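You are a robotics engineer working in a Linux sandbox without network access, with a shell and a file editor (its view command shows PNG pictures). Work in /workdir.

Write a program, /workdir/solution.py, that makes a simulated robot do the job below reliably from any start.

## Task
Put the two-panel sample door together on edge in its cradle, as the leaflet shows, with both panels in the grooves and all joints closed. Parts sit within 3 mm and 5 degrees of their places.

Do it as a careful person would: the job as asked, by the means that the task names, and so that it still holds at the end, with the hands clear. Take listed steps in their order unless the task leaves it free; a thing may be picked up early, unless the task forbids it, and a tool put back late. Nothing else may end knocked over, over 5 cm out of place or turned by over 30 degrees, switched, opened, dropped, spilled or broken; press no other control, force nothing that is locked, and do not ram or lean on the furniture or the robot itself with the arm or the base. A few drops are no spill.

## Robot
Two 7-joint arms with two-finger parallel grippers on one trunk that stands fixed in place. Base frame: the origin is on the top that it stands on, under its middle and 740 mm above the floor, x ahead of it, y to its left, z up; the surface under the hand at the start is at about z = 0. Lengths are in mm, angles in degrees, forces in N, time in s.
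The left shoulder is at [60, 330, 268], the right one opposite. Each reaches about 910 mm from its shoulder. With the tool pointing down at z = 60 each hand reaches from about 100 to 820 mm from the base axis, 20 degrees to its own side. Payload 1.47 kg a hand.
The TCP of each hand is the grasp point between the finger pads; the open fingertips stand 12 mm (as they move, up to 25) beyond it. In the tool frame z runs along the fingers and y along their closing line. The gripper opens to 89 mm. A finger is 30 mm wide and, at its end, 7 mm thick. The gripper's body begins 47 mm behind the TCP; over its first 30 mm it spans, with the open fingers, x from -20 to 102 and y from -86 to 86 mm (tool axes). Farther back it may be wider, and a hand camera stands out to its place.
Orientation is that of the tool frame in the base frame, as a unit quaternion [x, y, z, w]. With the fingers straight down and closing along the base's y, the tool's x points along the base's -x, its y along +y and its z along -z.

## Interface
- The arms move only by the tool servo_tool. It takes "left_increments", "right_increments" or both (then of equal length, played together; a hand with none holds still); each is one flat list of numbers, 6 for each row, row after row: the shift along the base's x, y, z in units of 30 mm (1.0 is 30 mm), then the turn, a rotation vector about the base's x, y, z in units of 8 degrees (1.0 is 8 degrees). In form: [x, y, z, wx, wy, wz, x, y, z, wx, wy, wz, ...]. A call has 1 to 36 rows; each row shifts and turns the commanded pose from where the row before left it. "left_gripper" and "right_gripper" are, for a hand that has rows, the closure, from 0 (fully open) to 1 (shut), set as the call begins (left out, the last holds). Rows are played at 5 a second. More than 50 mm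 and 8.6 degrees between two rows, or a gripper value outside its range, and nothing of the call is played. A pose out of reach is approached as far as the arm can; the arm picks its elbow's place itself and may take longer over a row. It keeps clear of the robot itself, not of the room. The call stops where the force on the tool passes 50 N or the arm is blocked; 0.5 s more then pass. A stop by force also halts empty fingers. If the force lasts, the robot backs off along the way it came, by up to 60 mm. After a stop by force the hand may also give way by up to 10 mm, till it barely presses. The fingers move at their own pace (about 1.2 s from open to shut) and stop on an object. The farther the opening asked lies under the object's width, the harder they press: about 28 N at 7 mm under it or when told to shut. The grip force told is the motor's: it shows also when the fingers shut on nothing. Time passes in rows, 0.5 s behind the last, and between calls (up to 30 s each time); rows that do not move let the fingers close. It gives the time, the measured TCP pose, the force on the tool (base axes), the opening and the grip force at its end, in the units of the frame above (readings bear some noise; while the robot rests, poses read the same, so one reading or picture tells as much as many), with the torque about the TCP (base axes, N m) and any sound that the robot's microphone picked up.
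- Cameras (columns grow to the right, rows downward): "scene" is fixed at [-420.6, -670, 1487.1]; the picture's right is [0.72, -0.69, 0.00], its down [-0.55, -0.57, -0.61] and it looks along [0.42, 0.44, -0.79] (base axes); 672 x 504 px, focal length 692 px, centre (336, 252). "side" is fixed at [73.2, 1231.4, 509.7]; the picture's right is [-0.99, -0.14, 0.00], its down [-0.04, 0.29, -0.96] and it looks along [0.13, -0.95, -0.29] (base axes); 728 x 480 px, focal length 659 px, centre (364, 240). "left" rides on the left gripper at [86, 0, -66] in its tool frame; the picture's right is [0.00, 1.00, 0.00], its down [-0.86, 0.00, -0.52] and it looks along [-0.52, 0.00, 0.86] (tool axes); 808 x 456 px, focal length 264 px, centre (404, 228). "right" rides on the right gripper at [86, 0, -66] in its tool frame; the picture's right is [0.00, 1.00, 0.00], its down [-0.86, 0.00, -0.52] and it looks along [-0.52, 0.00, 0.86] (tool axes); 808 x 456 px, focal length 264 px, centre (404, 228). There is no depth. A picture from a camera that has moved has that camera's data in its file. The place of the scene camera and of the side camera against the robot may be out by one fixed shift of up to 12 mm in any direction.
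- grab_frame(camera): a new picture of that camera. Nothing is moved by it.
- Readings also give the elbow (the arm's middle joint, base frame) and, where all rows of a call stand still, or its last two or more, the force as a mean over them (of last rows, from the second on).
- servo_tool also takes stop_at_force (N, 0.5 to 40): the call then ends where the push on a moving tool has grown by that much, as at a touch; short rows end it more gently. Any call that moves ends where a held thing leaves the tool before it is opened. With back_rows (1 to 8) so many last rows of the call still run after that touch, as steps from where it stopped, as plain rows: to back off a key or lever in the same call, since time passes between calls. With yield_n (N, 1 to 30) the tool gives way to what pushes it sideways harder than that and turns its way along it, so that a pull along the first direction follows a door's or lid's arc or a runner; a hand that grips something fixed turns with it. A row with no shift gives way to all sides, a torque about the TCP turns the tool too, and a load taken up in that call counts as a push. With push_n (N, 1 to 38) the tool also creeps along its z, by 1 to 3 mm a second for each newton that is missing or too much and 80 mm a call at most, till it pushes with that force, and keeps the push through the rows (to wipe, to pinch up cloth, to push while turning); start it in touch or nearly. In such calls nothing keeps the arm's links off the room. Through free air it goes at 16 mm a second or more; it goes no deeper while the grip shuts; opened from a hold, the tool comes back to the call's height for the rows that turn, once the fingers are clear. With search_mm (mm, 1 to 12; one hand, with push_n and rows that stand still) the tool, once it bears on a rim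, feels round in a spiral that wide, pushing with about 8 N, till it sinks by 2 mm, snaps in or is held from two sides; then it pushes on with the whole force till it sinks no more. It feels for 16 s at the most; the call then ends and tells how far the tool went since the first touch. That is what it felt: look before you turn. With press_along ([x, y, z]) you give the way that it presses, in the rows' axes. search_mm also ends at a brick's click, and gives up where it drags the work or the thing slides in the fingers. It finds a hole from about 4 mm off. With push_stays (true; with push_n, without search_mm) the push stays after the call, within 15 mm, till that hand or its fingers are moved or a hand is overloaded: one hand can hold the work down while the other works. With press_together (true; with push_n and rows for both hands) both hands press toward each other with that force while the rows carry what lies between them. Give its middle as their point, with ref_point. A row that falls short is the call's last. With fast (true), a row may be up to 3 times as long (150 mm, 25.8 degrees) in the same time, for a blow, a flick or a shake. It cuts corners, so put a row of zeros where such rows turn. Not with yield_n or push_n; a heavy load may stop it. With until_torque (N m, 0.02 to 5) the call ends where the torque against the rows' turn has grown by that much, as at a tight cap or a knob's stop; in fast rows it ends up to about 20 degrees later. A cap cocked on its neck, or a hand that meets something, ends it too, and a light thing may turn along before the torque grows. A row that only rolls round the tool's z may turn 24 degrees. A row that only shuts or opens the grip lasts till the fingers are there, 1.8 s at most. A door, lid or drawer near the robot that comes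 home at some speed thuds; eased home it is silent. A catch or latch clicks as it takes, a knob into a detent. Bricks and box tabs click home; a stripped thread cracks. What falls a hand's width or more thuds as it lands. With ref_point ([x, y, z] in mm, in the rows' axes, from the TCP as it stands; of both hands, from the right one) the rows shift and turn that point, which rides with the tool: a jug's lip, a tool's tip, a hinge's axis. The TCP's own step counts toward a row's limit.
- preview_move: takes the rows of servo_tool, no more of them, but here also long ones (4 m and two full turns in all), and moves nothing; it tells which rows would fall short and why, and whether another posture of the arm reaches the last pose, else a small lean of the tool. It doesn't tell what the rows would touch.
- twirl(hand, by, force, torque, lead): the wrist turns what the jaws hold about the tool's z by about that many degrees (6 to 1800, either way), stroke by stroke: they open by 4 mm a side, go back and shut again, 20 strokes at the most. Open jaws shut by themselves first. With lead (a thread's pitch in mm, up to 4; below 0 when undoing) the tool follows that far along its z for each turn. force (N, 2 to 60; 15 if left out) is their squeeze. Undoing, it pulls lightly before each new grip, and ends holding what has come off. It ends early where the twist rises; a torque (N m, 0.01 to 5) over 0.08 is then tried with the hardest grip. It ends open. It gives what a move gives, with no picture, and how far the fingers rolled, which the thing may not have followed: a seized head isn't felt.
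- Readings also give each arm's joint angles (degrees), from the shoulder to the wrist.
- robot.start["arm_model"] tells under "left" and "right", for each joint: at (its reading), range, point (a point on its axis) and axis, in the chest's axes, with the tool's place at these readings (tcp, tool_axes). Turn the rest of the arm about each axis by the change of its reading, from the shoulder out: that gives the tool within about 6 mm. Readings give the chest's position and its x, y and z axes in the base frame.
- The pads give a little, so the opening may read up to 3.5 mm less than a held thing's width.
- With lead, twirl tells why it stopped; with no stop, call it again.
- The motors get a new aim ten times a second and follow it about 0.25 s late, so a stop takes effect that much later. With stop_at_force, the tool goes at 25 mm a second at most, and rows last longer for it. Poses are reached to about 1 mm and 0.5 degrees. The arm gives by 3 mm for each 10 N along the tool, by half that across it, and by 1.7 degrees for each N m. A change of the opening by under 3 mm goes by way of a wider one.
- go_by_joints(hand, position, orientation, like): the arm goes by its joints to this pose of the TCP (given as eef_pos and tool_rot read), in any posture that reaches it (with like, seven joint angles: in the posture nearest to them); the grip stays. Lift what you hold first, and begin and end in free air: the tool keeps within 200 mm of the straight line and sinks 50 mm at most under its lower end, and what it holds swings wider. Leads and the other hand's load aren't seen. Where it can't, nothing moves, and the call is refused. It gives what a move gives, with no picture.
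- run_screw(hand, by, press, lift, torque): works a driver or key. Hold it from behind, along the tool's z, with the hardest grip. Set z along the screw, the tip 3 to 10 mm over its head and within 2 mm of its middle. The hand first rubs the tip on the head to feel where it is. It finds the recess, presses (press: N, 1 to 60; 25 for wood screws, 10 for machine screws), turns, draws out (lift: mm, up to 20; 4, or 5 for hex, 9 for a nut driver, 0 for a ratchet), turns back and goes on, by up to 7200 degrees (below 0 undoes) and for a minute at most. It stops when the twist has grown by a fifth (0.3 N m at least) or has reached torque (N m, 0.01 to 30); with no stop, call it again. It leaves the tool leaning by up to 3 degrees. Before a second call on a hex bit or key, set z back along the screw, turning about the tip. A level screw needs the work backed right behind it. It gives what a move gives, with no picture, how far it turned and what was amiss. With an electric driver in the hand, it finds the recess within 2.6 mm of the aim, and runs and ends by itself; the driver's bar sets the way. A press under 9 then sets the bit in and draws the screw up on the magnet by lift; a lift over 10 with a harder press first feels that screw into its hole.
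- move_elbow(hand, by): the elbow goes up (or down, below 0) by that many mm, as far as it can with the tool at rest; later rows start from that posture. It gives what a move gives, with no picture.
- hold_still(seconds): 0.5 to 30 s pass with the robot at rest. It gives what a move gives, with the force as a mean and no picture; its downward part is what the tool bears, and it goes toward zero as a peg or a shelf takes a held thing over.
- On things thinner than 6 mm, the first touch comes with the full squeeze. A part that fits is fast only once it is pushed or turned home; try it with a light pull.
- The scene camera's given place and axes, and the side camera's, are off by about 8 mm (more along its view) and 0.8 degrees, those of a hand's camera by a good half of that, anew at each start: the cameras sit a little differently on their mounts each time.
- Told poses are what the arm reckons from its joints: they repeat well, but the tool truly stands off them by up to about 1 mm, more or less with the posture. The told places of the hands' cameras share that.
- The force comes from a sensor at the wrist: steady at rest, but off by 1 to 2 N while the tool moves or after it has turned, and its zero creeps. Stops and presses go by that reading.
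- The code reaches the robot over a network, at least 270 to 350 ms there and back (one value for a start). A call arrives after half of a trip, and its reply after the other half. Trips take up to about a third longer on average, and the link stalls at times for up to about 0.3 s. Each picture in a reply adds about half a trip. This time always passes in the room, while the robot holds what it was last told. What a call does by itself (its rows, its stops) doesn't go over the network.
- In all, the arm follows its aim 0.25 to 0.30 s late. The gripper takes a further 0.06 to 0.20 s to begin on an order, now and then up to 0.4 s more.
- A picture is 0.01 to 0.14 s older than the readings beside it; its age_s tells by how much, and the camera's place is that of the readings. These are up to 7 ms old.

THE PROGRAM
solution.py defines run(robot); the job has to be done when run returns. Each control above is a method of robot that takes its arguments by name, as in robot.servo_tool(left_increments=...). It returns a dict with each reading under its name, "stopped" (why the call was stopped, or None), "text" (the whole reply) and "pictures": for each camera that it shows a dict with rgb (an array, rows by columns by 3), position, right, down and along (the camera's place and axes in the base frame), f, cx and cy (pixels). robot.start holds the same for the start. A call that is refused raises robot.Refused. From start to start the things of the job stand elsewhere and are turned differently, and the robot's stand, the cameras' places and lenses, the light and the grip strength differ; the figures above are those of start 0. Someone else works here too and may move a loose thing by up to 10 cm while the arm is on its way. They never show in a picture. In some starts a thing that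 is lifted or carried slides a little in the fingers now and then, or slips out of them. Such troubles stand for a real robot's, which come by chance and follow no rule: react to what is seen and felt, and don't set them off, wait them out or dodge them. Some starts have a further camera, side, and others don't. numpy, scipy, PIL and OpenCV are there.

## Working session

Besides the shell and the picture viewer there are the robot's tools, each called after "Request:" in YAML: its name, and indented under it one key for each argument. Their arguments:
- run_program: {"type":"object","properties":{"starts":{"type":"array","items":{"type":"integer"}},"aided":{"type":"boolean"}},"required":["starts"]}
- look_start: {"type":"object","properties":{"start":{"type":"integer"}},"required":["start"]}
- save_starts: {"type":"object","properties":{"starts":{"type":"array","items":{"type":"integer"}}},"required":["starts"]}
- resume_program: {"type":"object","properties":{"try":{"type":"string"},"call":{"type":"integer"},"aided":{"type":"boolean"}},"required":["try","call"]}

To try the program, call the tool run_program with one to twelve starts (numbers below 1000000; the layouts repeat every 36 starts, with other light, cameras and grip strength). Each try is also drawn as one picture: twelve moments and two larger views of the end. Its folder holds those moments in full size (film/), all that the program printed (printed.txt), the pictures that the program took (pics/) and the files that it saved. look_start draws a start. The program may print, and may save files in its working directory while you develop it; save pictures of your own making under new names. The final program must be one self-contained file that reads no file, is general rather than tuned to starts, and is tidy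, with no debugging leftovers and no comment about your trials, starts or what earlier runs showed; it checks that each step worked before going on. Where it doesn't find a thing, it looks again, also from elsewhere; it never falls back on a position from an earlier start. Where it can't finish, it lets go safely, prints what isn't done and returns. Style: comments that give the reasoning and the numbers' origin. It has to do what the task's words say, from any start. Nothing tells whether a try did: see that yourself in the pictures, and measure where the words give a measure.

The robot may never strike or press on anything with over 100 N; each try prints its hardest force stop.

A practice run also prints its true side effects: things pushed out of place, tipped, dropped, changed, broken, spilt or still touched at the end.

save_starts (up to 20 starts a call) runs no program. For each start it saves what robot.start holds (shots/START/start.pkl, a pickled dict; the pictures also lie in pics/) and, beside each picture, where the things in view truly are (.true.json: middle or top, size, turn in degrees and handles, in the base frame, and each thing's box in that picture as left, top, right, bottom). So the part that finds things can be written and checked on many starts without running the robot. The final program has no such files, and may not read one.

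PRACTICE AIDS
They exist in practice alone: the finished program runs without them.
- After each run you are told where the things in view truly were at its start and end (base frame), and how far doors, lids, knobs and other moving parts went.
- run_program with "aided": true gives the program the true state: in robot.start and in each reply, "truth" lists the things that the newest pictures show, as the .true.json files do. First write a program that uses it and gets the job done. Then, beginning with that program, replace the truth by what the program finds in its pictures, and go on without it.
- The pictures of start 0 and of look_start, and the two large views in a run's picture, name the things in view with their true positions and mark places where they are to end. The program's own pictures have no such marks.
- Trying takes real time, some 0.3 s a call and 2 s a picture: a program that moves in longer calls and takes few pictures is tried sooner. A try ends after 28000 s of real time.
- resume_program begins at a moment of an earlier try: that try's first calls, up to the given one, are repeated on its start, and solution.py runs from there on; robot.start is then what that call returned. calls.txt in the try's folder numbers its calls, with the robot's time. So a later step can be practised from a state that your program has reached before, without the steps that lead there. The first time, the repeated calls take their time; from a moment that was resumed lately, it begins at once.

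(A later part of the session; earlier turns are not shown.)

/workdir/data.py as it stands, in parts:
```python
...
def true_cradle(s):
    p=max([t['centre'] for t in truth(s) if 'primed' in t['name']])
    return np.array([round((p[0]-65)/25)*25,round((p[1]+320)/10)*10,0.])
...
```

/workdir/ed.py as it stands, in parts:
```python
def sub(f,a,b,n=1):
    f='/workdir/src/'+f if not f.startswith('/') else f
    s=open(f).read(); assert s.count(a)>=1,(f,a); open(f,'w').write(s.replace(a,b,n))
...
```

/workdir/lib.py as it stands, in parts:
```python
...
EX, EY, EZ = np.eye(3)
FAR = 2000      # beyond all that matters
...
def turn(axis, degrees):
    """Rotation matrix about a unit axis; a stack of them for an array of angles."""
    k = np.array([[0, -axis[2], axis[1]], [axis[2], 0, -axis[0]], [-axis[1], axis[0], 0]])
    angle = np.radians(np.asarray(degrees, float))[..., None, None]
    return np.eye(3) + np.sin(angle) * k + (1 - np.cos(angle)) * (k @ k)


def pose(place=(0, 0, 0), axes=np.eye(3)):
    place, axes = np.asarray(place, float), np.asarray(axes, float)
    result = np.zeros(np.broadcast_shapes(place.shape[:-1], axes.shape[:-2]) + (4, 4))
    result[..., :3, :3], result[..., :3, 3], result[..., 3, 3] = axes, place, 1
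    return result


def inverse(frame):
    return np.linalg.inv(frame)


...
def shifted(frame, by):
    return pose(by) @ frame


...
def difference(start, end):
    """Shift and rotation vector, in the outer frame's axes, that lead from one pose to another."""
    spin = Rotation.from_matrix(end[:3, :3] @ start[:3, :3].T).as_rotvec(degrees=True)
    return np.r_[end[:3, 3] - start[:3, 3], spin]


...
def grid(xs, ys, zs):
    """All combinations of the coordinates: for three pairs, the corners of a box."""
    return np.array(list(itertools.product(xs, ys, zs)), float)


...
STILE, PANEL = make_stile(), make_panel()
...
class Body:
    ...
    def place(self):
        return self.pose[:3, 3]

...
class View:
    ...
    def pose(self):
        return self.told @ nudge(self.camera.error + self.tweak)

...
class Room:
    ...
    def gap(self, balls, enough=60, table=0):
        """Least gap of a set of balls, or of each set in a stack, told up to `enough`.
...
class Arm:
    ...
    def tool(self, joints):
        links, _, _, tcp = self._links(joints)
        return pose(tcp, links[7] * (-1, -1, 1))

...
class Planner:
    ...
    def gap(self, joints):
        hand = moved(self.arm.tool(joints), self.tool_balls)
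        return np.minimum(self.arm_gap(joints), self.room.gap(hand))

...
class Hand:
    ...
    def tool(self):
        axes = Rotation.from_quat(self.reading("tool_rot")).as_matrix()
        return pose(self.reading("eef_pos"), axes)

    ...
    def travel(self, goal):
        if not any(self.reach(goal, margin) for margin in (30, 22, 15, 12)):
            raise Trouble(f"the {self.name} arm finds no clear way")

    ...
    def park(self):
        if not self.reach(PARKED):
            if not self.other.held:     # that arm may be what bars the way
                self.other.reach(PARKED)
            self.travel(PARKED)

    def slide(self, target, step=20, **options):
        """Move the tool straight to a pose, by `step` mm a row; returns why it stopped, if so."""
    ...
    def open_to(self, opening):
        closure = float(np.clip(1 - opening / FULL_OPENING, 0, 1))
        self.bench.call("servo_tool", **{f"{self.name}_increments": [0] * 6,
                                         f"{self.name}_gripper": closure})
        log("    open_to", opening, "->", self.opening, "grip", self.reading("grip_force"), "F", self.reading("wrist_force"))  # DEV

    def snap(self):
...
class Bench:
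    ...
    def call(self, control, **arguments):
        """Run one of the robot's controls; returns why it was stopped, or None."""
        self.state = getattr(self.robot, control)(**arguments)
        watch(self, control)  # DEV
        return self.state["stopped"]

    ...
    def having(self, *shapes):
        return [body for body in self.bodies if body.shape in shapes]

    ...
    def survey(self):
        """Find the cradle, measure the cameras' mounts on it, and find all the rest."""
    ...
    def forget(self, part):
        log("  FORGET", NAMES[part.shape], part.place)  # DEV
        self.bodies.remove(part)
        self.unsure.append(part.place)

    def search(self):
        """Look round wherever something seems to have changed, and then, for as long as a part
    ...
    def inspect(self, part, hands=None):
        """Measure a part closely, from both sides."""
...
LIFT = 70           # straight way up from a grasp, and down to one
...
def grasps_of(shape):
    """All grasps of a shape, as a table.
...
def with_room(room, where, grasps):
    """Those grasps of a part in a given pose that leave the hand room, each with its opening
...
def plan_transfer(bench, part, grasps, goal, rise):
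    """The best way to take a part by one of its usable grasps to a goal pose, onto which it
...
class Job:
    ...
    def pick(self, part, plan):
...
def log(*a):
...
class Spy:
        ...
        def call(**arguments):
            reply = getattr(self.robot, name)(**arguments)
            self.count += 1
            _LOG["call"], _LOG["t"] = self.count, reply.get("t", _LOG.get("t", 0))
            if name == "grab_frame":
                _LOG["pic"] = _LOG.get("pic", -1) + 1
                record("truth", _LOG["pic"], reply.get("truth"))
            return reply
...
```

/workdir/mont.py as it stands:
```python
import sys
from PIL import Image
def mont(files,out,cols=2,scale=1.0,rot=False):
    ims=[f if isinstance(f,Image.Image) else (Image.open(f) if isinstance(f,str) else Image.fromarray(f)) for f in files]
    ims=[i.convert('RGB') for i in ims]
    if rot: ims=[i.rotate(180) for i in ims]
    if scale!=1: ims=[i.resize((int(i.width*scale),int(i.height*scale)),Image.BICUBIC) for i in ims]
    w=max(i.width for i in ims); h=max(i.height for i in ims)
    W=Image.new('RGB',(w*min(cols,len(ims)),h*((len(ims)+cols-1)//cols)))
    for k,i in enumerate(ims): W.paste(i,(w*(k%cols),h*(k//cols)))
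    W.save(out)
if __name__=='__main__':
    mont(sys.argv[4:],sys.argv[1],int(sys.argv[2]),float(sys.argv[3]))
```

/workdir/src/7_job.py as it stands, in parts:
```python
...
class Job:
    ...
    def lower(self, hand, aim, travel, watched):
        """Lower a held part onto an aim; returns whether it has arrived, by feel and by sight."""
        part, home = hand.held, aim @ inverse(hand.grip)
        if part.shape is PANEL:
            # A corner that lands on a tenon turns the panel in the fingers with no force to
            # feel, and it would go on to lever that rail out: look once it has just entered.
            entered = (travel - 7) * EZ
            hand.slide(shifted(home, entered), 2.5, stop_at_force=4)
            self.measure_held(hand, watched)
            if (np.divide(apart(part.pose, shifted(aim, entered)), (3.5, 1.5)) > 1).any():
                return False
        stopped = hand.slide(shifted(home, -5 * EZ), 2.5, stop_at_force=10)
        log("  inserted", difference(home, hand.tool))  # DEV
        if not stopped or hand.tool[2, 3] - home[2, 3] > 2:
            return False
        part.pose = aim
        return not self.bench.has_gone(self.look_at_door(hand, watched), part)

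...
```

```bash
cd /workdir && cat src/3_arm.py
```

```text
# ----------------------------------------------------------------------------------------------
# The arms: kinematics, clearances and paths. The robot keeps clear of itself but not of the
# room, so every move is first checked here, with the arm as balls and the room as boxes.
# ----------------------------------------------------------------------------------------------

# Shoulder to elbow, elbow to wrist and wrist to TCP with all joints at zero (from arm_model).
UPPER_ARM, FOREARM, HAND = np.array([[52.5, 0, 293], [-77.5, 0, 342.5], [-76, 0, 246.8]])
FULL_OPENING = 89.0
PARKED = np.array([-75.0, -30, 0, 110, 0, 100, 0])      # hand high up, out on the arm's own side
JOINT_WEIGHTS = np.array([1, 1, 1, 1, 0.7, 0.7, 0.4])   # what a degree of each joint costs


def fingertip(opening):
    """How far the tips stand beyond the TCP: they swing on 55 mm links, from 12 up to 25."""
    return np.sqrt(55 ** 2 - (opening / 2 - 9.5) ** 2) - 30


def finger_balls(opening):
    """Rows of x, y, z and radius in the tool frame: 30 x 38 x 7 pads, their backs and links."""
    tip, inner = fingertip(opening), opening / 2
    link = np.array([0, np.interp(opening, (0, 45, 89), (44, 65, 78)),
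                     np.interp(opening, (0, 45, 89), (-41, -50, -65)), 11])
    knuckle = np.array([0, inner + 13, tip - 45, 13])
    balls = [(x, inner + 3.5, tip - z, 3.5) for x in np.linspace(-11.5, 11.5, 5)
             for z in np.linspace(3.5, 34.5, 6) if abs(x) > 11 or z < 10]
    balls += [(x, inner + y, tip, 0) for x in both(15) for y in (0, 6)]
    balls += [(0, inner + 7.5, tip - z, 7.5) for z in (18, 25, 32)]
    balls = np.array(balls + [knuckle, (knuckle + link) / 2, link])
    return np.r_[balls, balls * (1, -1, 1, 1)]


# The gripper's body, the box on its back, the camera on its strut and the wrist, as measured
# in pictures of one hand taken by the other.
PALM_BALLS = np.array(
    [(x, y, -56, 10) for x in both(11) for y in (-43, -22, 0, 22, 43)]
    + [(0, y, -72, 25) for y in (-30, 0, 30)] + [(0, y, -100, 34) for y in both(22)]
    + [(0, y, -132, 40) for y in both(13)] + [(0, 0, -z, 43) for z in (165, 200, 235, 268)]
    + [(-42, y, z, 18) for y in both(8) for z in (-89, -106)]
    + [(94, 0, -79, 26), (60, 0, -103, 15), (0, 46, -163, 14)], float)


def hand_balls(opening):
    return np.r_[finger_balls(opening), PALM_BALLS]


def part_balls(shape, where=pose()):
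    """Balls that fill a part, for the checks while it is carried."""
    radius = max(shape.high[0], 8)
    spans = [np.linspace(*both(half - radius), int(half / 12) + 2) for half in shape.high[1:]]
    centres = carry(where, grid([0], *spans))
    return np.c_[centres, np.full(len(centres), radius + 2)]


def moved(frames, balls):
    centres = carry(frames, balls[:, :3])
    return np.concatenate([centres, np.broadcast_to(balls[:, 3:], centres.shape[:-1] + (1,))], -1)


def ball_gap(balls, others):
    """Least gap between two sets of balls; either may be a stack of sets."""
    a, b = balls[..., :3], others[..., :3]
    square = (a * a).sum(-1)[..., None] + (b * b).sum(-1)[..., None, :]
    distance = np.sqrt(np.abs(square - 2 * a @ np.swapaxes(b, -1, -2)))
    return (distance - balls[..., 3:] - others[..., None, :, 3]).min((-1, -2))


# The mast between the arms: its foot, the plate on it and the pole that leans back.
MAST_BALLS = np.array([(-10, 0, 20, 56), (-10, 0, 70, 48), (50, 0, 108, 38), (-85, 0, 108, 55)]
                      + [(15 - z / 4, 0, z, 38) for z in range(100, 950, 50)], float)


class Room:
    """The table top and a list of boxes, each as (pose, low corner, high corner)."""

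    def __init__(self, boxes):
        self.boxes = [(inverse(where @ pose((low + high) / 2)), (high - low) / 2)
                      for where, low, high in boxes]

    def gap(self, balls, enough=60, table=0):
        """Least gap of a set of balls, or of each set in a stack, told up to `enough`.

        table: the height at which to reckon with the table's top.
        """
        centres, radii = balls[..., :3].reshape(-1, 3), balls[..., 3].ravel()
        gaps = np.minimum(centres[:, 2] - radii - table, enough)
        middle, size = (centres.max(0) + centres.min(0)) / 2, np.ptp(centres, axis=0) / 2
        for to_box, half in self.boxes:
            clear = np.abs(carry(to_box, middle[None])[0]) - half - np.abs(to_box[:3, :3]) @ size
            if clear.max() > enough + radii.max():
                continue
            beyond = np.abs(to_box[:3, :3] @ centres.T + to_box[:3, 3:]) - half[:, None]
            most = beyond.max(0)
            near = np.flatnonzero(most - radii < gaps)
            distance = length(np.maximum(beyond[:, near].T, 0)) + np.minimum(most[near], 0)
            gaps[near] = np.minimum(gaps[near], distance - radii[near])
        return gaps.reshape(balls.shape[:-1]).min(-1)


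class Arm:
    """Kinematics of one arm. Joint angles are as the robot reads them, singly or in stacks."""

    def __init__(self, model, chest):
        self.shoulder = np.add(chest, model["point"][0])
        self.limits = np.array(model["range"], float)
        # The rolling joints of the left arm count the other way round.
        self.signs = np.where(np.arange(7) % 2, 1, np.sign(model["axis"][0][2]))
        self.column = np.array([(*self.shoulder[:2], z, 66 if z == 0 else 52)
                                for z in range(0, 300, 40)], float)
        self.beaten = []        # postures on the latest paths: the way in is a way out again

    def _links(self, joints):
        """Each link's axes, and the places of elbow, wrist and TCP."""
        joints, links = joints * self.signs, [np.eye(3)]
        for i in range(7):
            links.append(links[-1] @ turn(EY if i % 2 else EZ, joints[..., i]))
        elbow = self.shoulder + links[3] @ UPPER_ARM
        wrist = elbow + links[4] @ FOREARM
        return links, elbow, wrist, wrist + links[6] @ HAND

    def tool(self, joints):
        links, _, _, tcp = self._links(joints)
        return pose(tcp, links[7] * (-1, -1, 1))

    def balls(self, joints):
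        """Balls round the upper arm, and round the rest. The housings bulge sideways."""
        links, elbow, wrist, _ = self._links(joints)
        upper = [(0, y, z, 56) for y in both(68) for z in (0, 60, 120)] + [(0, 0, 200, 62)]
        fore = [(x, y, z, 54) for y in both(52) for x, z in ((0, 0), (-70, 50))]
        fore += [(-77.5, 0, z, 54) for z in (120, 175, 230, 285)]
        hinge = [(0, y, 0, 46) for y in both(42)]
        return (moved(pose(self.shoulder, links[2]), np.array(upper, float)),
                np.concatenate([moved(pose(elbow, links[4]), np.array(fore, float)),
                                moved(pose(wrist, links[5]), np.array(hinge, float))], -2))

    def jacobian(self, joints):
        """The tool's shift (mm) and turn (degrees) for one degree of each joint."""
        links, elbow, wrist, tcp = self._links(joints)
        pivots = [self.shoulder] * 3 + [elbow, wrist, wrist, tcp]
        axes = np.stack([links[i][..., :, 1 if i % 2 == 0 else 2] for i in range(1, 8)], -2)
        levers = np.stack([tcp - pivot for pivot in pivots], -2)
        columns = np.concatenate([np.radians(np.cross(axes, levers)), axes], -1)
        return np.swapaxes(columns, -1, -2) * self.signs

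    def slack(self, joints):
        """Degrees to the nearest end of a joint's range; the elbow is straight at 23."""
        slack = np.minimum(joints - self.limits[:, 0], self.limits[:, 1] - joints).min(-1)
        return np.minimum(slack, joints[..., 3] - 35)

    def postures(self, target):
        """The postures that reach a tool pose, solved in closed form for each 4 degrees of
        the last joint: it fixes the wrist's place, whose distance gives the elbow's angle."""
        q7 = np.arange(-168.0, 169, 4)
        link6 = target[:3, :3] @ turn(EZ, 180 - q7)
        reach = target[:3, 3] - link6 @ HAND - self.shoulder
        upper, fore = length(UPPER_ARM), length(FOREARM)
        bend = (length(reach) ** 2 - upper ** 2 - fore ** 2) / (2 * upper * fore)
        straight = np.arccos(unit(UPPER_ARM) @ unit(FOREARM))
        q4 = np.degrees(np.arccos(bend.clip(-1, 1)) + straight)
        in4, in6 = turn(EY, -q4) @ UPPER_ARM + FOREARM, np.einsum("nij,ni->nj", link6, reach)
        lean = in4[:, 2] / np.hypot(in6[:, 0], in6[:, 2])
        found = []
        for side in both(1):
            q6 = np.degrees(side * np.arccos(lean.clip(-1, 1)) - np.arctan2(in6[:, 0], in6[:, 2]))
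            in5 = np.einsum("nij,nj->ni", turn(EY, q6), in6)
            q5 = np.degrees(np.arctan2(in4[:, 1], in4[:, 0]) - np.arctan2(in5[:, 1], in5[:, 0]))
            link3 = link6 @ turn(EY, -q6) @ turn(EZ, -q5) @ turn(EY, -q4)
            q1 = np.degrees(np.arctan2(link3[:, 1, 2], link3[:, 0, 2]))
            q2 = np.degrees(np.arccos(link3[:, 2, 2].clip(-1, 1)))
            q3 = np.degrees(np.arctan2(link3[:, 2, 1], -link3[:, 2, 0]))
            for shoulder in (np.c_[q1, q2, q3], np.c_[q1 + 180, -q2, q3 + 180]):
                found.append(np.c_[shoulder, q4, q5, q6, q7][np.maximum(abs(bend), abs(lean)) < 1])
        found = wrap(np.concatenate(found)) * self.signs
        return found[self.slack(found) > 5]

    def strain(self, joints):
        """How awkward postures are: near a joint's end or a singularity, with the elbow low,
        the forearm twisted or the arm turned backward."""
        scaled = self.jacobian(joints) / np.array([5, 5, 5, 1, 1, 1])[:, None]
        ease = np.linalg.svd(scaled, compute_uv=False)[..., -1]
        elbow_height = self._links(joints)[1][..., 2]
        return (np.maximum(0, 30 - self.slack(joints)) / 15 + np.maximum(0, 0.3 - ease) * 10
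                + np.maximum(0, 480 - elbow_height) / 150 + np.abs(joints[..., 4]) / 200
                + np.maximum(0, np.abs(joints[..., 0] + joints[..., 2]) - 105) / 25)

    def follow(self, joints, target):
        """The postures on a straight way of the tool, or None if a joint's end is in the way.

        The least joint motion is taken at each step, as the robot's own servo does.
        """
        start = self.tool(joints)
        steps, way = int(max(np.divide(apart(start, target), (15, 5)))) + 1, [joints]
        for share in np.r_[np.arange(1, steps + 1) / steps, 1]:
            aim = between(start, target, share)
            change = np.linalg.pinv(self.jacobian(joints)) @ difference(self.tool(joints), aim)
            joints = joints + change
            if np.abs(change).max() > 20 or self.slack(joints) < 4:
                return None
            way.append(joints)
        return np.array(way)


class Planner:
    """Clearances and paths of one arm that bears given balls, among given things."""

    def __init__(self, arm, tool_balls, room, robot_balls):
        self.arm, self.tool_balls, self.room, self.robot_balls = arm, tool_balls, room, robot_balls

    def arm_gap(self, joints):
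        """Least gap of the links to anything, and of the hand to the robot."""
        upper, fore = self.arm.balls(joints)
        hand = moved(self.arm.tool(joints), self.tool_balls[self.tool_balls[:, 3] > 5])
        outer = np.concatenate([fore, hand], -2)
        return np.min([self.room.gap(fore), ball_gap(hand, upper),
                       ball_gap(outer, np.r_[self.robot_balls, self.arm.column]),
                       ball_gap(upper, self.robot_balls), self.room.gap(upper) + 20], 0)

    def gap(self, joints):
        hand = moved(self.arm.tool(joints), self.tool_balls)
        return np.minimum(self.arm_gap(joints), self.room.gap(hand))

    def ranked_postures(self, target, near=None, margin=8):
        """Clear postures for a tool pose with their costs, the best first."""
        joints = self.arm.postures(target)
        if len(joints):
            gaps = self.arm_gap(joints)
            joints, gaps = joints[gaps > margin], gaps[gaps > margin]
        if not len(joints):
            return []
        costs = self.arm.strain(joints) + np.maximum(0, 45 - gaps) / 30
        if near is not None:
            costs = costs + length((joints - near) * JOINT_WEIGHTS) / 250
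        return [(costs[i], joints[i]) for i in np.argsort(costs)]

    def stroke(self, above, target, near=None):
        """Cost and first posture of a clear straight run between two tool poses, or None."""
        tried = []
        for cost, joints in self.ranked_postures(target, near):
            if any(np.abs(joints - other).max() < 15 for other in tried):
                continue
            tried.append(joints)
            way = self.arm.follow(joints, above)
            gap = 0 if way is None else self.arm_gap(way).min()
            if gap > 8:
                return cost + self.arm.strain(way[-1]) / 2 + max(0, 35 - gap) / 15, way[-1]
            if len(tried) == 4:
                break
        return None

    def waypoints(self, ends, margin, random):
        """Clear, everyday postures about and above the way between two, and their gaps."""
        joints = ends[0] + (ends[1] - ends[0]) * random.uniform(-0.2, 1.2, (900, 1)).clip(0, 1)
        easing = (PARKED - joints) * random.random((900, 1)) * (0, 1, 1, 1, 1, 1, 0)
        easing[:, 0] = -easing[:, 2]        # joints 1 and 3 together give the arm's bearing
        joints += easing + random.normal(size=joints.shape) * random.uniform(3, 30, (900, 1))
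        for end, some in zip(ends, (joints[:400:4], joints[1:400:4])):
            # Ways out of a tight place: the tool shifted without a turn, and the elbow swung.
            jacobian = self.arm.jacobian(end)
            some[:] = (end + random.normal(70 * EZ, 50, (100, 3)) @ np.linalg.pinv(jacobian).T[:3]
                       + random.normal(0, 25, (100, 1)) * np.linalg.svd(jacobian)[2][-1])
        # Near a singularity, or with the tool upturned, go_by_joints may take another posture.
        tame = ((self.arm.slack(joints) > 10) & (np.abs(joints[:, 1]) < 50)
                & (np.abs(joints[:, 5]) > 25) & (self.arm.tool(joints)[:, 2, 2] < -0.4))
        rises = [self.arm.follow(end, shifted(self.arm.tool(end), by * EZ))
                 for end in ends for by in (40, 90, 160)]
        joints = np.array([rise[-1] for rise in rises if rise is not None]
                          + [*self.arm.beaten[-50:], *joints[tame], *ends])
        gaps = self.gap(joints)
        return joints[gaps > margin + 2][:400], gaps[gaps > margin + 2][:400]

    def path(self, start, goal, margin, random):
        """Postures between which the joints may run evenly, or None.

        The cheapest route over random waypoints is tried, and a leg that isn't clear is struck
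        out. The path keeps the margin, except near an end that is itself closer to something.
        """
        ends = np.array([start, goal])
        end_gaps = self.gap(ends)

        def clear(a, b):
            way = np.linspace(a, b, int(np.abs(b - a).max() / 2.5) + 2)
            for some in (way[3::6], way):
                off = np.abs(some[:, None] - ends).max(-1)
                wanted = np.minimum(margin, (end_gaps - 2 + off * margin / 75).min(-1))
                if len(some) and (self.gap(some) < wanted).any():
                    return False
            return True

        if clear(start, goal):
            return [start, goal]
        nodes, gaps = self.waypoints(ends, margin, random)
        nodes, gaps = np.r_[ends, nodes], np.r_[end_gaps, gaps]
        spots = np.c_[nodes * JOINT_WEIGHTS, self.arm.tool(nodes)[:, :3, 3] / 5]
        costs = length(spots[:, None] - spots) ** 1.5 * (150 - gaps[:, None] - gaps) + 1
        is_clear = cache(lambda i, j: clear(nodes[i], nodes[j]))
        for _ in range(120):
            onward, route = dijkstra(costs, indices=1, return_predecessors=True)[1], [0]
            while onward[route[-1]] >= 0:
                route.append(onward[route[-1]])
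            blocked = [(i, j) for i, j in zip(route, route[1:]) if not is_clear(i, j)]
            if not blocked:
                break
            for i, j in blocked:
                costs[i, j] = costs[j, i] = np.inf
        if blocked or route[-1] != 1:
            return None
        short = [0]
        while short[-1] != 1:
            short.append(next(j for j in route[::-1] if is_clear(short[-1], j)))
        self.arm.beaten += list(nodes[short[1:-1]])
        return list(nodes[short])
```

```bash
cd /workdir && cat lg.sh tr.sh ed.py build.py; grep -n "inserted\|TROUBLE" runs/017_start60/log.txt | tail -30 | cut -c1-200; grep -n "slide" runs/017_start60/log.txt | tail -12 | cut -c1-260
```

```text
#!/bin/sh
# lg.sh run start [pattern to drop]
grep -v -E "\] (leg|slide|open_to|text|calibrated|surveyed|REFUSED${3:+|$3})" runs/$1_start$2/log.txt | sed -e 's/array//g; s/np.float64//g; s/ u[0-9]*\]/]/' | cut -c1-${W:-170}
#!/bin/sh
# troubles of each start of a run
for d in runs/$1_start*; do t=$(grep -hE 'TROUBLE|FORGET|in the way|grooves in hand|no look' $d/log.txt | cut -d' ' -f1,5- | sed 's/TROUBLE //;s/\.[0-9]*//g' | cut -c2-46 | head -${N:-8} | tr '\n' ';'); [ -n "$t" ] && echo "${d##*start}: $t"; done
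echo -n "misses: "; grep -h "] inserted" runs/$1_start*/log.txt | sed 's/.*inserted//;s/\[//;s/\]//' | awk '$3>1.3||$3<-1.3{printf "%s ",$3}'; echo
def sub(f,a,b,n=1):
    f='/workdir/src/'+f if not f.startswith('/') else f
    s=open(f).read(); assert s.count(a)>=1,(f,a); open(f,'w').write(s.replace(a,b,n))
def span(f,a,b,new):
    """replace from the start of a up to the start of b (None: the end)"""
    f='/workdir/src/'+f
    s=open(f).read(); i=s.index(a); j=len(s) if b is None else s.index(b,i+1); open(f,'w').write(s[:i]+new+s[j:])
import sys,glob,re
final='final' in sys.argv
extra=[a for a in sys.argv[1:] if a.endswith('.py')]
parts=[open(f).read().rstrip('\n') for f in sorted(glob.glob('/workdir/src/*.py')) if not (final and f.endswith('dev.py'))]
text='\n\n\n'.join(parts)+'\n'
if final: text=''.join(l for l in text.splitlines(True) if not l.rstrip().endswith('# DEV'))
else: open('/workdir/lib.py','w').write(text)
for e in extra: text+='\n\n'+open(e).read()
if 'lib' not in sys.argv: open('/workdir/solution.py','w').write(text)
compile(text,'solution.py','exec')
135:[c205 p51 t449 u100] inserted [ 0.35 -0.57 -0.24 0.12 -0.1 -0.29]
166:[c247 p61 t532 u106] inserted [ 0.12 0.12 -0.05 0.07 0.34 0.09]
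208:[c302 p73 t649 u118] inserted [ 0.11 -0.09 -0.29 0.08 0.22 0.1 ]
242:[c349 p85 t749 u130] inserted [ 0.82 -0.12 -0.57 0.23 -0.07 0.1 ]
277:[c395 p95 t846 u147] inserted [ 0.16 0.4 -0.52 0.19 -0.49 -0.15]
282:[c402 p97 t857 u148] inserted [ 0.24 0.55 -0.05 0.12 -0.03 0.02]
287:[c409 p99 t868 u148] inserted [-0.27 1.32 -0.32 0.07 0.23 0.15]
292:[c416 p101 t880 u149] inserted [ 0.21 -0.27 0.26 0.02 0.12 0.1 ]
297:[c423 p103 t891 u149] inserted [-0.23 0.25 -0.34 0.01 0.13 0.08]
302:[c430 p105 t902 u150] inserted [-0.18 0.21 -0.38 0.06 -0.13 0.1 ]
307:[c437 p107 t913 u150] inserted [-0.65 0.59 -0.21 0.13 -0.08 0.11]
313:[c444 p109 t924 u150] inserted [ 0.11 0.18 12.01 0.45 -0.23 0.16]
320:[c456 p113 t940 u151] inserted [-0.36 0.08 -0.42 0.15 -0.41 -0.09]
322:[c457 p113 t942 u151] TROUBLE the top stile doesn't go in
370:[c516 p124 t1083 u177] inserted [ 0.31 -0.12 -0.42 0.11 -0.32 0.12]
375:[c523 p126 t1094 u177] inserted [-0.16 0.24 -0.58 0.14 -0.1 0.17]
380:[c530 p128 t1105 u178] inserted [-0.31 1.22 -0.16 0.11 -0.1 0.22]
385:[c537 p130 t1117 u178] inserted [ 0.4 -0.07 0.04 0.11 -0.08 0.15]
391:[c544 p132 t1127 u179] inserted [-0.63 0.94 9.81 0.13 -0.27 0.32]
398:[c556 p136 t1143 u180] inserted [ 0.52 0.2 -0.02 0.09 0.04 0.13]
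404:[c563 p138 t1154 u180] inserted [-0.35 -0.13 11.05 0.35 0.02 0.3 ]
411:[c575 p142 t1170 u181] inserted [ 0.21 -0.21 -0.46 0.14 0.01 0.1 ]
413:[c576 p142 t1172 u181] TROUBLE the top stile doesn't go in
461:[c635 p153 t1310 u205] inserted [ 0.96 -0.4 -0.57 -0.03 -0.17 -0.04]
466:[c642 p155 t1321 u205] inserted [ 0.38 -0.32 -0.49 0.1 0.19 0.02]
471:[c649 p157 t1332 u206] inserted [ 0.35 0.67 -0.23 0.03 -0.06 -0.06]
476:[c656 p159 t1343 u206] inserted [ 0.95 -0.73 0.13 0.02 0.06 -0.07]
481:[c663 p161 t1354 u207] inserted [ 0.87 0.36 0.11 0.02 0.07 -0.09]
486:[c670 p163 t1365 u207] inserted [ 0.48 0.1 -0.37 0.16 -0.18 -0.1 ]
492:[c677 p165 t1377 u208] inserted [ 0.4 0.14 -0.24 -0.01 -0.05 -0.11]
474:[c655 p159 t1339 u206] slide right [-0.3 4. -0.2 0. -0.1 0. ] left [-0.3 1.1 0.5 -0. -0.1 0.1] F [ 0.1 0.1 -1.6] open 18.60
475:[c656 p159 t1343 u206] slide right [ 0. 0. -38. 0. 0. 0.] left [-0.9 0.7 -5.1 -0. -0.1 0.1] F [-1.4 -3.5 7. ] open 18.60
477:[c657 p159 t1345 u206] slide right [ 0. 0. 38. 0. 0. 0.] left [-0.1 0.5 1.2 -0. -0.1 0.1] F [-0.6 -0.1 -1.4] open 18.60
479:[c662 p161 t1350 u207] slide right [ 1.8 -2.1 -0.2 -0. -0. 0. ] left [-0.3 0.5 1.1 -0. -0.1 0.1] F [-0.1 -0.7 -1.6] open 18.60
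480:[c663 p161 t1354 u207] slide right [ 0. 0. -38. 0. 0. 0.] left [-0.9 -0.4 -5.1 -0. -0.1 0.1] F [-1. -2.5 7.5] open 18.60
482:[c664 p161 t1356 u207] slide right [ 0. 0. 38. 0. 0. 0.] left [-0.2 0.2 1.3 -0. -0.1 0.1] F [ 0. -0.2 -1.5] open 18.60
484:[c669 p163 t1361 u207] slide right [-2.9 -0. 0.3 0. 0.1 -0. ] left [ 0.1 -0.1 1.6 -0. 0. 0.1] F [ 0.3 0.1 -1.1] open 18.60
485:[c670 p163 t1365 u207] slide right [ 0. 0. -38. 0. 0. 0.] left [-0.5 -0.1 -4.6 -0.2 0.2 0.1] F [-0.3 -1.7 6.4] open 18.60
487:[c671 p163 t1367 u207] slide right [ 0. 0. 38. 0. 0. 0.] left [-0.2 0.3 2. -0. 0. 0.1] F [ 0.2 -0.3 -1.6] open 18.60
489:[c676 p165 t1372 u208] slide right [ 1.4 0.2 -0. 0. 0. 0. ] left [0.2 0.2 1.2 0. 0. 0.1] F [ 0. 0.1 -1.5] open 18.60
491:[c677 p165 t1377 u208] slide right [ 0. 0. -38. 0. 0. 0.] left [-0.4 -0.1 -4.8 0. 0. 0.1] F [-1. -0.6 -0.1] open 18.60 stopped in row 16 (right hand): the force on the tool changed by as much as was asked; the commanded pose now lies on the row's line, as 
494:[c683 p167 t1384 u208] slide right [-0.8 -0. 70. 0. 0. 0. ] left [-0.5 0.8 0.3 0. 0. 0.1] F [-0.2 -0.7 -0.5] open 43.30
```

```bash
cd /workdir && cat data.py; cat mock.py | head -150; ls runs | tr '\n' ' '; df -h . | tail -1
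```

```text
import os; os.environ['OFFLINE']='1'; os.environ.setdefault('OMP_NUM_THREADS','1'); os.environ.setdefault('OPENBLAS_NUM_THREADS','1')
import glob,json,pickle,time,sys
from PIL import Image
from lib import *
from mont import mont
cv2.setNumThreads(1)
def records(d):
    out=[]
    with open(d+'/record.pkl','rb') as f:
        while True:
            try: out.append(pickle.load(f))
            except EOFError: return out
def survey_dir(s): return sorted(glob.glob(f'/workdir/runs/00[6-9]_start{s}'))[0]
def load(d):
    R=records(d); st=R[0][1]
    cams={h:Camera(R[0][2][h],pose(st[h+'_eef_pos'],Rotation.from_quat(st[h+'_tool_rot']).as_matrix())) for h in ('left','right')}
    files=[f for f in sorted(glob.glob(d+'/pics/*.png')) if '000_' not in f and ('left' in f or 'right' in f)]
    views=[]
    for r,f in zip([r for r in R if r[0]=='view'],files):
        p=dict(r[2]); p['rgb']=np.array(Image.open(f).convert('RGB'))
        v=View(cams[r[1]],p,r[3]); v.state=r[4]; v.file=f; v.hand=r[1]; views.append(v)
    return cams,views,R
def truth(s):
    th={}
    for f in sorted(glob.glob(f'/workdir/shots/{s%36}/pics/*.true.json')):
        for t in json.load(open(f))['things']: th[(t['name'],tuple(t['centre']))]=t
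    return list(th.values())
def true_cradle(s):
    p=max([t['centre'] for t in truth(s) if 'primed' in t['name']])
    return np.array([round((p[0]-65)/25)*25,round((p[1]+320)/10)*10,0.])
def draw(v,bodies,z=1,lines=(),mask=False):
    im=cv2.resize(v.rgb,None,fx=z,fy=z,interpolation=cv2.INTER_CUBIC)
    if mask: im[cv2.resize(np.uint8(v.clear_to==FAR),None,fx=z,fy=z)==0,1]=160
    for b in bodies:
        for u in v.project(b.points()[v.visible(b,bodies)]):
            cv2.circle(im,tuple(int(round(x)) for x in (u+.5)*z-.5),0 if z<2 else 1,(255,0,0),-1)
    for l in lines:
        u=((v.project(l)+.5)*z-.5).clip(-1e4,1e4).round().astype(int)
        cv2.line(im,tuple(u[0].tolist()),tuple(u[1].tolist()),(255,0,255),1)
    return im
import re
SH={v:k for k,v in NAMES.items()}
def reload(run,s):
    """views of a full run, with the cameras as surveyed, the bodies as then known, and the truth"""
    d=f'/workdir/runs/{run}_start{s}'; cams,views,R=load(d)
    line=[l for l in open(d+'/log.txt') if 'surveyed' in l][0]
    for h,m in zip(('left','right'),re.findall(r'array\(\[(.*?)\]\)',line)):
        cams[h].error=np.array(eval(m)); cams[h].table_warmth=np.median([np.percentile(v.warmth,15) for v in views[:12] if v.hand==h])
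    T={r[1]:r[2] for r in R if r[0]=='truth'}
    for i,(v,r) in enumerate(zip(views,[r for r in R if r[0]=='view'])):
        v.bodies=[Body(SH[n],p) for n,p in r[5]]; v.truth=T.get(i)
    return cams,views
def crop(v,bodies,at,half=50,z=4):
    im=draw(v,bodies,z); u=((v.project(np.array(at,float))+.5)*z).astype(int); h=half*z
    return np.pad(im,((h,h),(h,h),(0,0)))[u[1]:u[1]+2*h,u[0]:u[0]+2*h]
def bench_at(run,s,i):
    """a Job as it stood at picture i of a run"""
    cams,V=reload(run,s); R=records(f'/workdir/runs/{run}_start{s}')
    class Rb: Refused=Exception; start=dict(R[0][1],pictures=R[0][2])
    job=Job(Rb); b=job.bench
    for h in b.hands: h.camera=cams[h.name]
    b.bodies=V[i].bodies; b.cradle=b.bodies[0]; b.overview=V[:12]; b.fence_in(); b.state=V[i].state
    return job,V
"""kinematic stand-in for the robot, with vision stubbed: python3 mock.py [-v] [drop=N] starts..."""
from data import *
import lib, traceback
from t5 import setup
from multiprocessing import Pool
class Fake:
    class Refused(Exception): pass
    def __init__(s,n,drop):
        job=setup(n); b=job.bench; s.true=b.bodies; s.extent,s.fences=b.extent,b.fences
        s.base=b.state; s.arm={h.name:h.arm for h in b.hands}; s.mount={h.name:h.camera.mount for h in b.hands}
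        s.q={h.name:h.joints for h in b.hands}; s.open=dict(left=89,right=89); s.held=dict(left=None,right=None)
        s.t=0; s.calls=0; s.pics=0; s.picks=0; s.drop=drop; s.rng=np.random.default_rng(n); s.notes=[]
        s.seats=[(x.shape,b.cradle.pose@x.pose) for x in SEATS]
        s.start=s.reply()
    def tool(s,h): return s.arm[h].tool(s.q[h])
    def reply(s,stop=None):
        r=dict(s.base,stopped=stop,t=s.t,text=''); s.calls+=1; s.t+=0.9
        for h in s.q:
            T=s.tool(h); r.update({h+'_eef_pos':T[:3,3],h+'_tool_rot':Rotation.from_matrix(T[:3,:3]).as_quat(),h+'_joint angles':s.q[h],h+'_opening':s.open[h],h+'_grip_force':28*(s.held[h] is not None or s.open[h]<1)})
        return r
    def move(s,h,q):
        s.q[h]=q
        if s.held[h]: s.held[h][0].pose=s.tool(h)@s.held[h][1]
        hs=[x[0] for x in s.held.values() if x]
        g=Room([(b.pose,*x) for b in s.true if b not in hs for x in b.shape.boxes]).gap(np.r_[moved(s.tool(h),hand_balls(s.open[h])),s.arm[h].balls(q)[1]])
        if g<-1.5: s.notes.append('hit%d'%s.calls)
        return g
    def go_by_joints(s,hand,like,position,orientation):
        q0=s.q[hand]
        for k,q in enumerate(np.linspace(q0,like,8)):
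            s.move(hand,q)
            if k==3 and s.held[hand] and s.picks in s.drop:
                b=s.held[hand][0]; s.held[hand]=None; s.open[hand]=max(0,s.open[hand]-12)
                room=Room([(o.pose,*x) for o in s.true if o is not b for x in o.shape.boxes])
                for k in range(999):
                    p=pose(np.r_[s.rng.normal(b.place[:2],30+k/3),b.shape.high[0]],turn(EZ,s.rng.uniform(0,360))@turn(EY,90))
                    if room.gap(moved(p,part_balls(b.shape)),table=-99)>0 and p[0,3]>170: break
                b.pose=p; return s.reply('the held thing left the tool')
        s.t+=2; return s.reply()
    def hold_still(s,seconds): return s.reply()
    def grab_frame(s,camera):
        T=s.tool(camera)@s.mount[camera]; s.pics+=1
        return dict(pictures={camera:dict(s.base['pictures'][camera],position=T[:3,3],right=T[:3,0],down=T[:3,1],along=T[:3,2])})
    def servo_tool(s,stop_at_force=None,**k):
        for h in s.q:
            if h+'_increments' not in k: continue
            rows=np.reshape(k[h+'_increments'],(-1,6))*ROW_UNITS; T=s.tool(h); s.t+=len(rows)/5
            assert len(rows)<=36 and length(rows[:,:3]).max()<=50 and length(rows[:,3:]).max()<=8.6
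            if h+'_gripper' in k:
                w=89*(1-k[h+'_gripper']); s.held[h]=None
                for b in [b for b in s.true if b.shape not in FIXTURES]:
                    rel=inverse(T)@b.pose; pad=carry(inverse(rel),PAD+(0,0,fingertip(w)))
                    width=2*np.abs(rel[1,:3])@b.shape.boxes[0][1] if np.abs(rel[1,:3]).max()<.97 else 2*b.shape.boxes[0][1][np.abs(rel[1,:3]).argmax()]
                    if b.shape.holds(pad,4).any() and w<width<s.open[h]+1:
                        s.held[h]=(b,squared(rel)); w=width; s.picks+=1
                s.open[h]=w
            for row in rows:
                for _ in range(3):
                    T=pose(T[:3,3]+row[:3]/3,nudge(row/3)[:3,:3]@T[:3,:3])
                    if not row.any(): continue
                    q=s.q[h]
                    for _ in range(2): q=q+np.linalg.pinv(s.arm[h].jacobian(q))@difference(s.arm[h].tool(q),T)
                    if s.arm[h].slack(q)<0: s.notes.append('limit%d'%s.calls)
                    g=s.move(h,q)
                    if stop_at_force and row[2]<0:
                        b=s.held[h] and s.held[h][0]
                        if g<-0.3 or b and (b.points()[:,2].min()<0.3 or any(sh is b.shape and length((p[:3,3]-b.place)[:2])<3 and -3<b.place[2]-p[2,3]<0.3 for sh,p in s.seats) or sunk(b,s.true,1)):
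                            return s.reply("touch; the commanded pose now lies on the row's line")
        return s.reply()
def stub(R):
    def same(a,b): return a is b or (a in RAILS and b in RAILS)
    def near(shape,where,tol):
        c=[(apart(where,t.pose@w),t.pose@w,t) for t in R.true if same(t.shape,shape) for w in (RAIL if shape in RAILS else shape).twins]
        c=[x for x in c if x[0][0]<tol and x[0][1]<tol]
        return min(c,key=lambda x:sum(x[0]))[1:] if c else None
    def mk(shape,p): b=Body(shape,p.copy()); b.share=1; return b
    lib.calibrate=lambda v:None; lib.lines_in_space=lambda v:np.zeros((0,2,3))
    def find(views,lines,shape,bodies,most=1):
        return [mk(shape,t.pose) for t in R.true if same(t.shape,shape) and not any(same(b.shape,shape) and length(b.place-t.place)<8 for b in bodies)][:most]
    def find_near(views,shape,guess,*a,**k):
        n=near(shape,guess,15); return mk(shape,n[0]) if n and views else None
    def fit(views,spreads,*a,**k):
        for b in spreads:
            n=near(b.shape,b.pose,5)
            if n and views: b.pose=n[0].copy()
        return {b:np.zeros(6) for b in spreads}
    def groove_signs(views,b,bodies):
        t=near(b.shape,b.pose,5)[1]
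        return np.array([1.,1]) if t.shape is TWIN_RAIL else np.array([-1.,1])*np.sign(t.pose[:3,1]@b.pose[:3,1])
    lib.find,lib.find_near,lib.fit,lib.groove_signs=find,find_near,fit,groove_signs
    lib.support=lambda views,b,bodies:((100 if near(b.shape,b.pose,2) else 10)*len(views),100*len(views))
    def fence_in(b): b.extent,b.fences=R.extent,R.fences
    lib.Bench.fence_in=fence_in
def one(n):
    drop=[int(x) for a in sys.argv if a.startswith('drop=') for x in a[5:].split(',')]
    R=Fake(n,drop); stub(R); L=[]; t=time.time()
    def log(*a): L.append('c%d '%R.calls+' '.join(' '.join(str(round(x,2) if isinstance(x,float) else x) for x in a).split()))
    lib.log=log; lib.print=log
    try: lib.run(R); end=''
    except Exception: end=traceback.format_exc()[-700:]
    open(f'meas/mock{n}.txt','w').write('\n'.join(L))
    ok=sum(any(b.shape is sh and misfit(b,p)[0]<2 and misfit(b,p)[1]<3 for b in R.true) for sh,p in R.seats)
    tr=[l.split('TROUBLE ')[1][:40] for l in L if 'TROUBLE' in l]
    return f"{n}: {ok}/7 t{R.t:.0f} pics{R.pics} picks{R.picks} cpu{time.time()-t:.0f} nopath{sum('NO PATH' in l for l in L)} nowatch{sum('watcher []' in l for l in L)} {list(dict.fromkeys(R.notes))[:5] or ''} {tr or ''} {end}"
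if __name__=='__main__':
    with Pool(2,maxtasksperchild=1) as p:
        for r in p.imap(one,[int(a) for a in sys.argv[1:] if a.isdigit()] or range(36)): print(r,flush=True)
003_start3 004_start11 004_start18 004_start3 004_start5 005_start3 006_start0 006_start1 006_start10 006_start2 007_start11 007_start12 007_start13 007_start14 007_start3 007_start4 007_start5 007_start6 007_start7 007_start8 007_start9 008_start15 008_start16 008_start17 008_start18 008_start19 008_start20 008_start21 008_start22 008_start23 008_start24 008_start25 009_start26 009_start27 009_start28 009_start29 009_start30 009_start31 009_start32 009_start33 009_start34 009_start35 010_start1 010_start3 010_start5 011_start3 012_start1 012_start11 012_start12 012_start3 012_start5 012_start8 013_start1 013_start11 013_start12 013_start3 013_start5 013_start8 014_start11 014_start12 014_start3 014_start8 015_start36 015_start38 015_start40 015_start42 015_start43 015_start50 015_start53 015_start55 015_start57 015_start59 016_start39 016_start44 016_start61 016_start63 016_start64 016_start65 016_start66 016_start67 016_start70 016_start74 016_start89 016_start91 017_start37 017_start41 017_start45 017_start46 017_start49 017_start51 017_start52 017_start54 017_start56 017_start58 017_start60 017_start62 /dev/vda        252G  5.2G   76G   7% /
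```

```bash
cd /workdir && python3 - <<'E'
from ed import *
sub('7_job.py','''        stopped = hand.slide(shifted(home, -5 * EZ), 2.5, stop_at_force=10)
        log("  inserted", difference(home, hand.tool))  # DEV
        if not stopped or hand.tool[2, 3] - home[2, 3] > 2:
            return False
''','''        # The arm gives by up to 8 before the push has grown to 10 N.
        if not hand.slide(shifted(home, -8 * EZ), 2.5, stop_at_force=10):
            hand.slide(hand.tool, 4)
        log("  inserted", difference(home, hand.tool))  # DEV
        if not -4 < hand.tool[2, 3] - home[2, 3] < 2:
            return False
''')
E
python3 build.py; ls; ls exp* meas 2>/dev/null | head -40; W=200 ./lg.sh 016 67 | sed -n '/TROUBLE a part has slipped/,+12p' | head -30; grep -n "left the tool\|slipped" runs/01[5-7]*/log.txt | grep TROUBLE | cut -c1-120
```

```text
base.py
build.py
data.py
e.py
ed.py
expl.py
keep
kin.py
lg.sh
lib.py
meas
mock.py
mont.py
pics
runs
shots
solution.py
src
start0
t1.py
t10.py
t2.py
t3.py
t4.py
t5.py
t6.py
t7.py
t8.py
t9.py
tr.sh
v
x.py
x_survey.py
expl.py

meas:
found0.pkl
found1.pkl
found10.pkl
found11.pkl
found12.pkl
found13.pkl
found14.pkl
found15.pkl
found16.pkl
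found17.pkl
found18.pkl
found19.pkl
found2.pkl
found20.pkl
found21.pkl
found22.pkl
found23.pkl
found24.pkl
found25.pkl
found26.pkl
found27.pkl
found28.pkl
found29.pkl
found3.pkl
found30.pkl
found31.pkl
found32.pkl
found33.pkl
found34.pkl
found35.pkl
found4.pkl
found5.pkl
found6.pkl
found7.pkl
found8.pkl
found9.pkl
g.pkl
[c390 p98 t828] TROUBLE a part has slipped out of the fingers
[c391 p98 t830] FORGET panel [ 339.81 -285.7 360.14]
[c406 p103 t856] searched [([ 339.81, -285.7 ])] ('panel', ([324.4, -56.2, 121.5])) ('stile', ([ 325.1, -129.5, 34.3])) ('stile', ([ 186.9, -341.4, 22.6])) ('endrail', ([ 324.8, -277. , 121.8])) ('twi
[c445 p115 t933] searched [] ('panel', ([324.4, -56.2, 121.5])) ('stile', ([ 325.1, -129.5, 34.3])) ('stile', ([ 186.9, -341.4, 22.6])) ('endrail', ([ 324.8, -277. , 121.8])) ('twin', ([ 325.4, -130.5
[c485 p127 t1017] searched [] ('panel', ([324.4, -56.2, 121.5])) ('stile', ([ 325.1, -129.5, 34.3])) ('stile', ([ 186.9, -341.4, 22.6])) ('endrail', ([ 324.8, -277. , 121.8])) ('twin', ([ 325.4, -130.
[c485 p127 t1017] grooves (([ 325., -277., 122.]), ([-0.24, 1.74])) (([ 325., -131., 122.]), ([2.17, 1.34])) (([325., 18., 122.]), ([-0.96, 0.97]))
[c485 p127 t1017] TROUBLE the right panel is nowhere to be seen
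[c525 p139 t1102] searched [] ('panel', ([324.4, -56.2, 121.5])) ('stile', ([ 325.1, -129.5, 34.3])) ('stile', ([ 186.9, -341.4, 22.6])) ('endrail', ([ 324.8, -277. , 121.8])) ('twin', ([ 325.4, -130.
[c565 p151 t1186] searched [] ('panel', ([324.4, -56.2, 121.5])) ('stile', ([ 325.1, -129.5, 34.3])) ('stile', ([ 186.9, -341.4, 22.6])) ('endrail', ([ 324.8, -277. , 121.8])) ('twin', ([ 325.4, -130.
[c565 p151 t1186] grooves (([ 325., -277., 122.]), ([-0.24, 1.74])) (([ 325., -131., 122.]), ([2.17, 1.34])) (([325., 18., 122.]), ([-0.96, 0.97]))
[c565 p151 t1186] TROUBLE the right panel is nowhere to be seen
[c605 p163 t1274] searched [] ('panel', ([324.4, -56.2, 121.5])) ('stile', ([ 325.1, -129.5, 34.3])) ('stile', ([ 186.9, -341.4, 22.6])) ('endrail', ([ 324.8, -277. , 121.8])) ('twin', ([ 325.4, -130.
[c645 p175 t1353] searched [] ('panel', ([324.4, -56.2, 121.5])) ('stile', ([ 325.1, -129.5, 34.3])) ('stile', ([ 186.9, -341.4, 22.6])) ('endrail', ([ 324.8, -277. , 121.8])) ('twin', ([ 325.4, -130.
runs/016_start67/log.txt:266:[c390 p98 t828 u153] TROUBLE a part has slipped out of the fingers
runs/017_start45/log.txt:79:[c116 p29 t288 u92] TROUBLE a part has slipped out of the fingers
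runs/017_start45/log.txt:183:[c231 p55 t580 u198] TROUBLE a part has slipped out of the fingers
runs/017_start51/log.txt:55:[c101 p27 t240 u68] TROUBLE a part has slipped out of the fingers
runs/017_start52/log.txt:63:[c108 p27 t252 u65] TROUBLE a part has slipped out of the fingers
runs/017_start58/log.txt:86:[c142 p37 t339 u84] TROUBLE a part has slipped out of the fingers
runs/017_start62/log.txt:98:[c159 p42 t350 u88] TROUBLE a part has slipped out of the fingers
```

View /workdir/runs/016_start67/film.png

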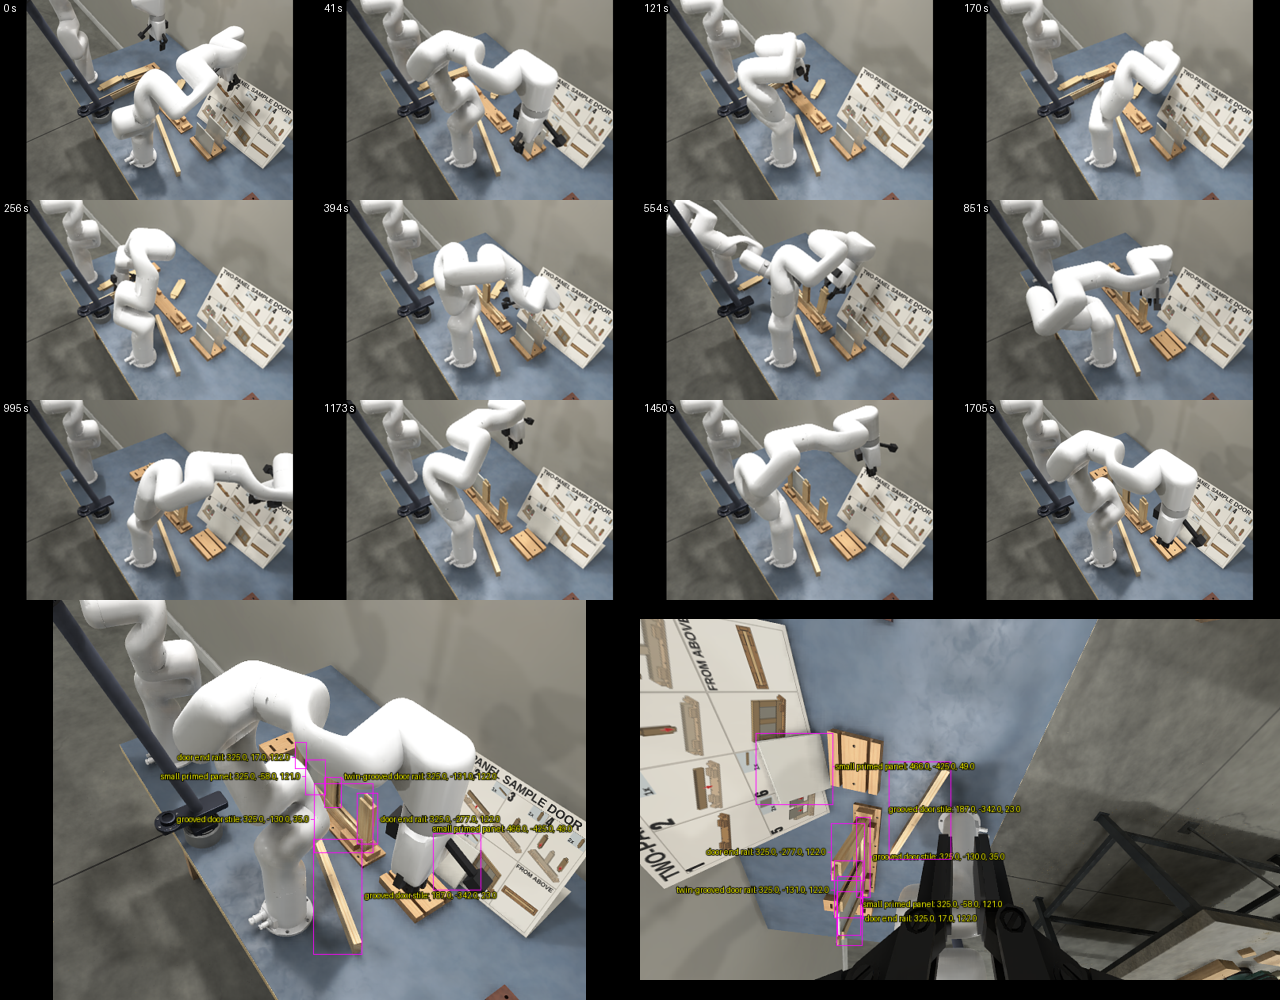

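```bash
cd /workdir && cat > x_lay.py <<'E'
def run(robot):
    robot = Spy(robot)
    job = Job(robot); bench = job.bench
    bench.survey()
    part = bench.having(PANEL)[0]
    bench.inspect(part)
    low, high = bench.extent
    spots = grid(np.arange(300, 560, 20), np.arange(-200, 201, 20), [0])
    room = bench.room([part])
    gaps = room.gap(np.c_[spots + 10 * EZ, np.zeros(len(spots))][:, None], 300, -FAR)
    log("best spot", spots[gaps.argmax()], gaps.max())
    usable = with_room(room, part.pose, grasps_of(PANEL))[0]
    for yaw in (0, 180, 90, 270, 45, 135):
        rest = turn(EZ, yaw) @ turn(EY, 55)
        where = pose(spots[gaps.argmax()] - (PANEL.corners @ rest[2]).min() * EZ, rest)
        plan = plan_transfer(bench, part, usable, where, LIFT)
        if plan:
            break
    job.pick(part, plan)
    hand = plan.hand
    hand.travel(plan.place.joints)
    hand.slide(plan.goal @ inverse(hand.grip), 4, stop_at_force=4)
    hand.held = None
    hand.open_to(30)
    hand.slide(hand.aim @ pose((0, 0, -70)), 5)
    hand.slide(shifted(hand.aim, 80 * EZ))
    part.pose = plan.goal
    bench.forget(part)
    bench.search()
    for h in bench.hands:
        h.park()
    bench.hands[0].snap()
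    bench.call("hold_still", seconds=0.5)
    log("end")
E
python3 - <<'E'
from data import *
for s in range(36): print(s,true_cradle(s)[:2],end='; ')
E
python3 build.py x_lay.py
```

```text
0 [325.  70.]; 1 [325.  70.]; 2 [325.  20.]; 3 [325.  20.]; 4 [325. -80.]; 5 [325. -30.]; 6 [ 325. -130.]; 7 [325.  70.]; 8 [275.  20.]; 9 [325.  70.]; 10 [325. 370.]; 11 [325. -30.]; 12 [325. 470.]; 13 [325.  70.]; 14 [ 325. -130.]; 15 [325. 370.]; 16 [325. -30.]; 17 [275. -30.]; 18 [325.  20.]; 19 [325.  70.]; 20 [325. 270.]; 21 [325. 270.]; 22 [325. -30.]; 23 [325. -30.]; 24 [325. 270.]; 25 [325. 470.]; 26 [275. -80.]; 27 [325. -30.]; 28 [275. 420.]; 29 [275. -80.]; 30 [325. -30.]; 31 [ 325. -130.]; 32 [325. 370.]; 33 [325. 370.]; 34 [325. -30.]; 35 [325.  20.]; 
```

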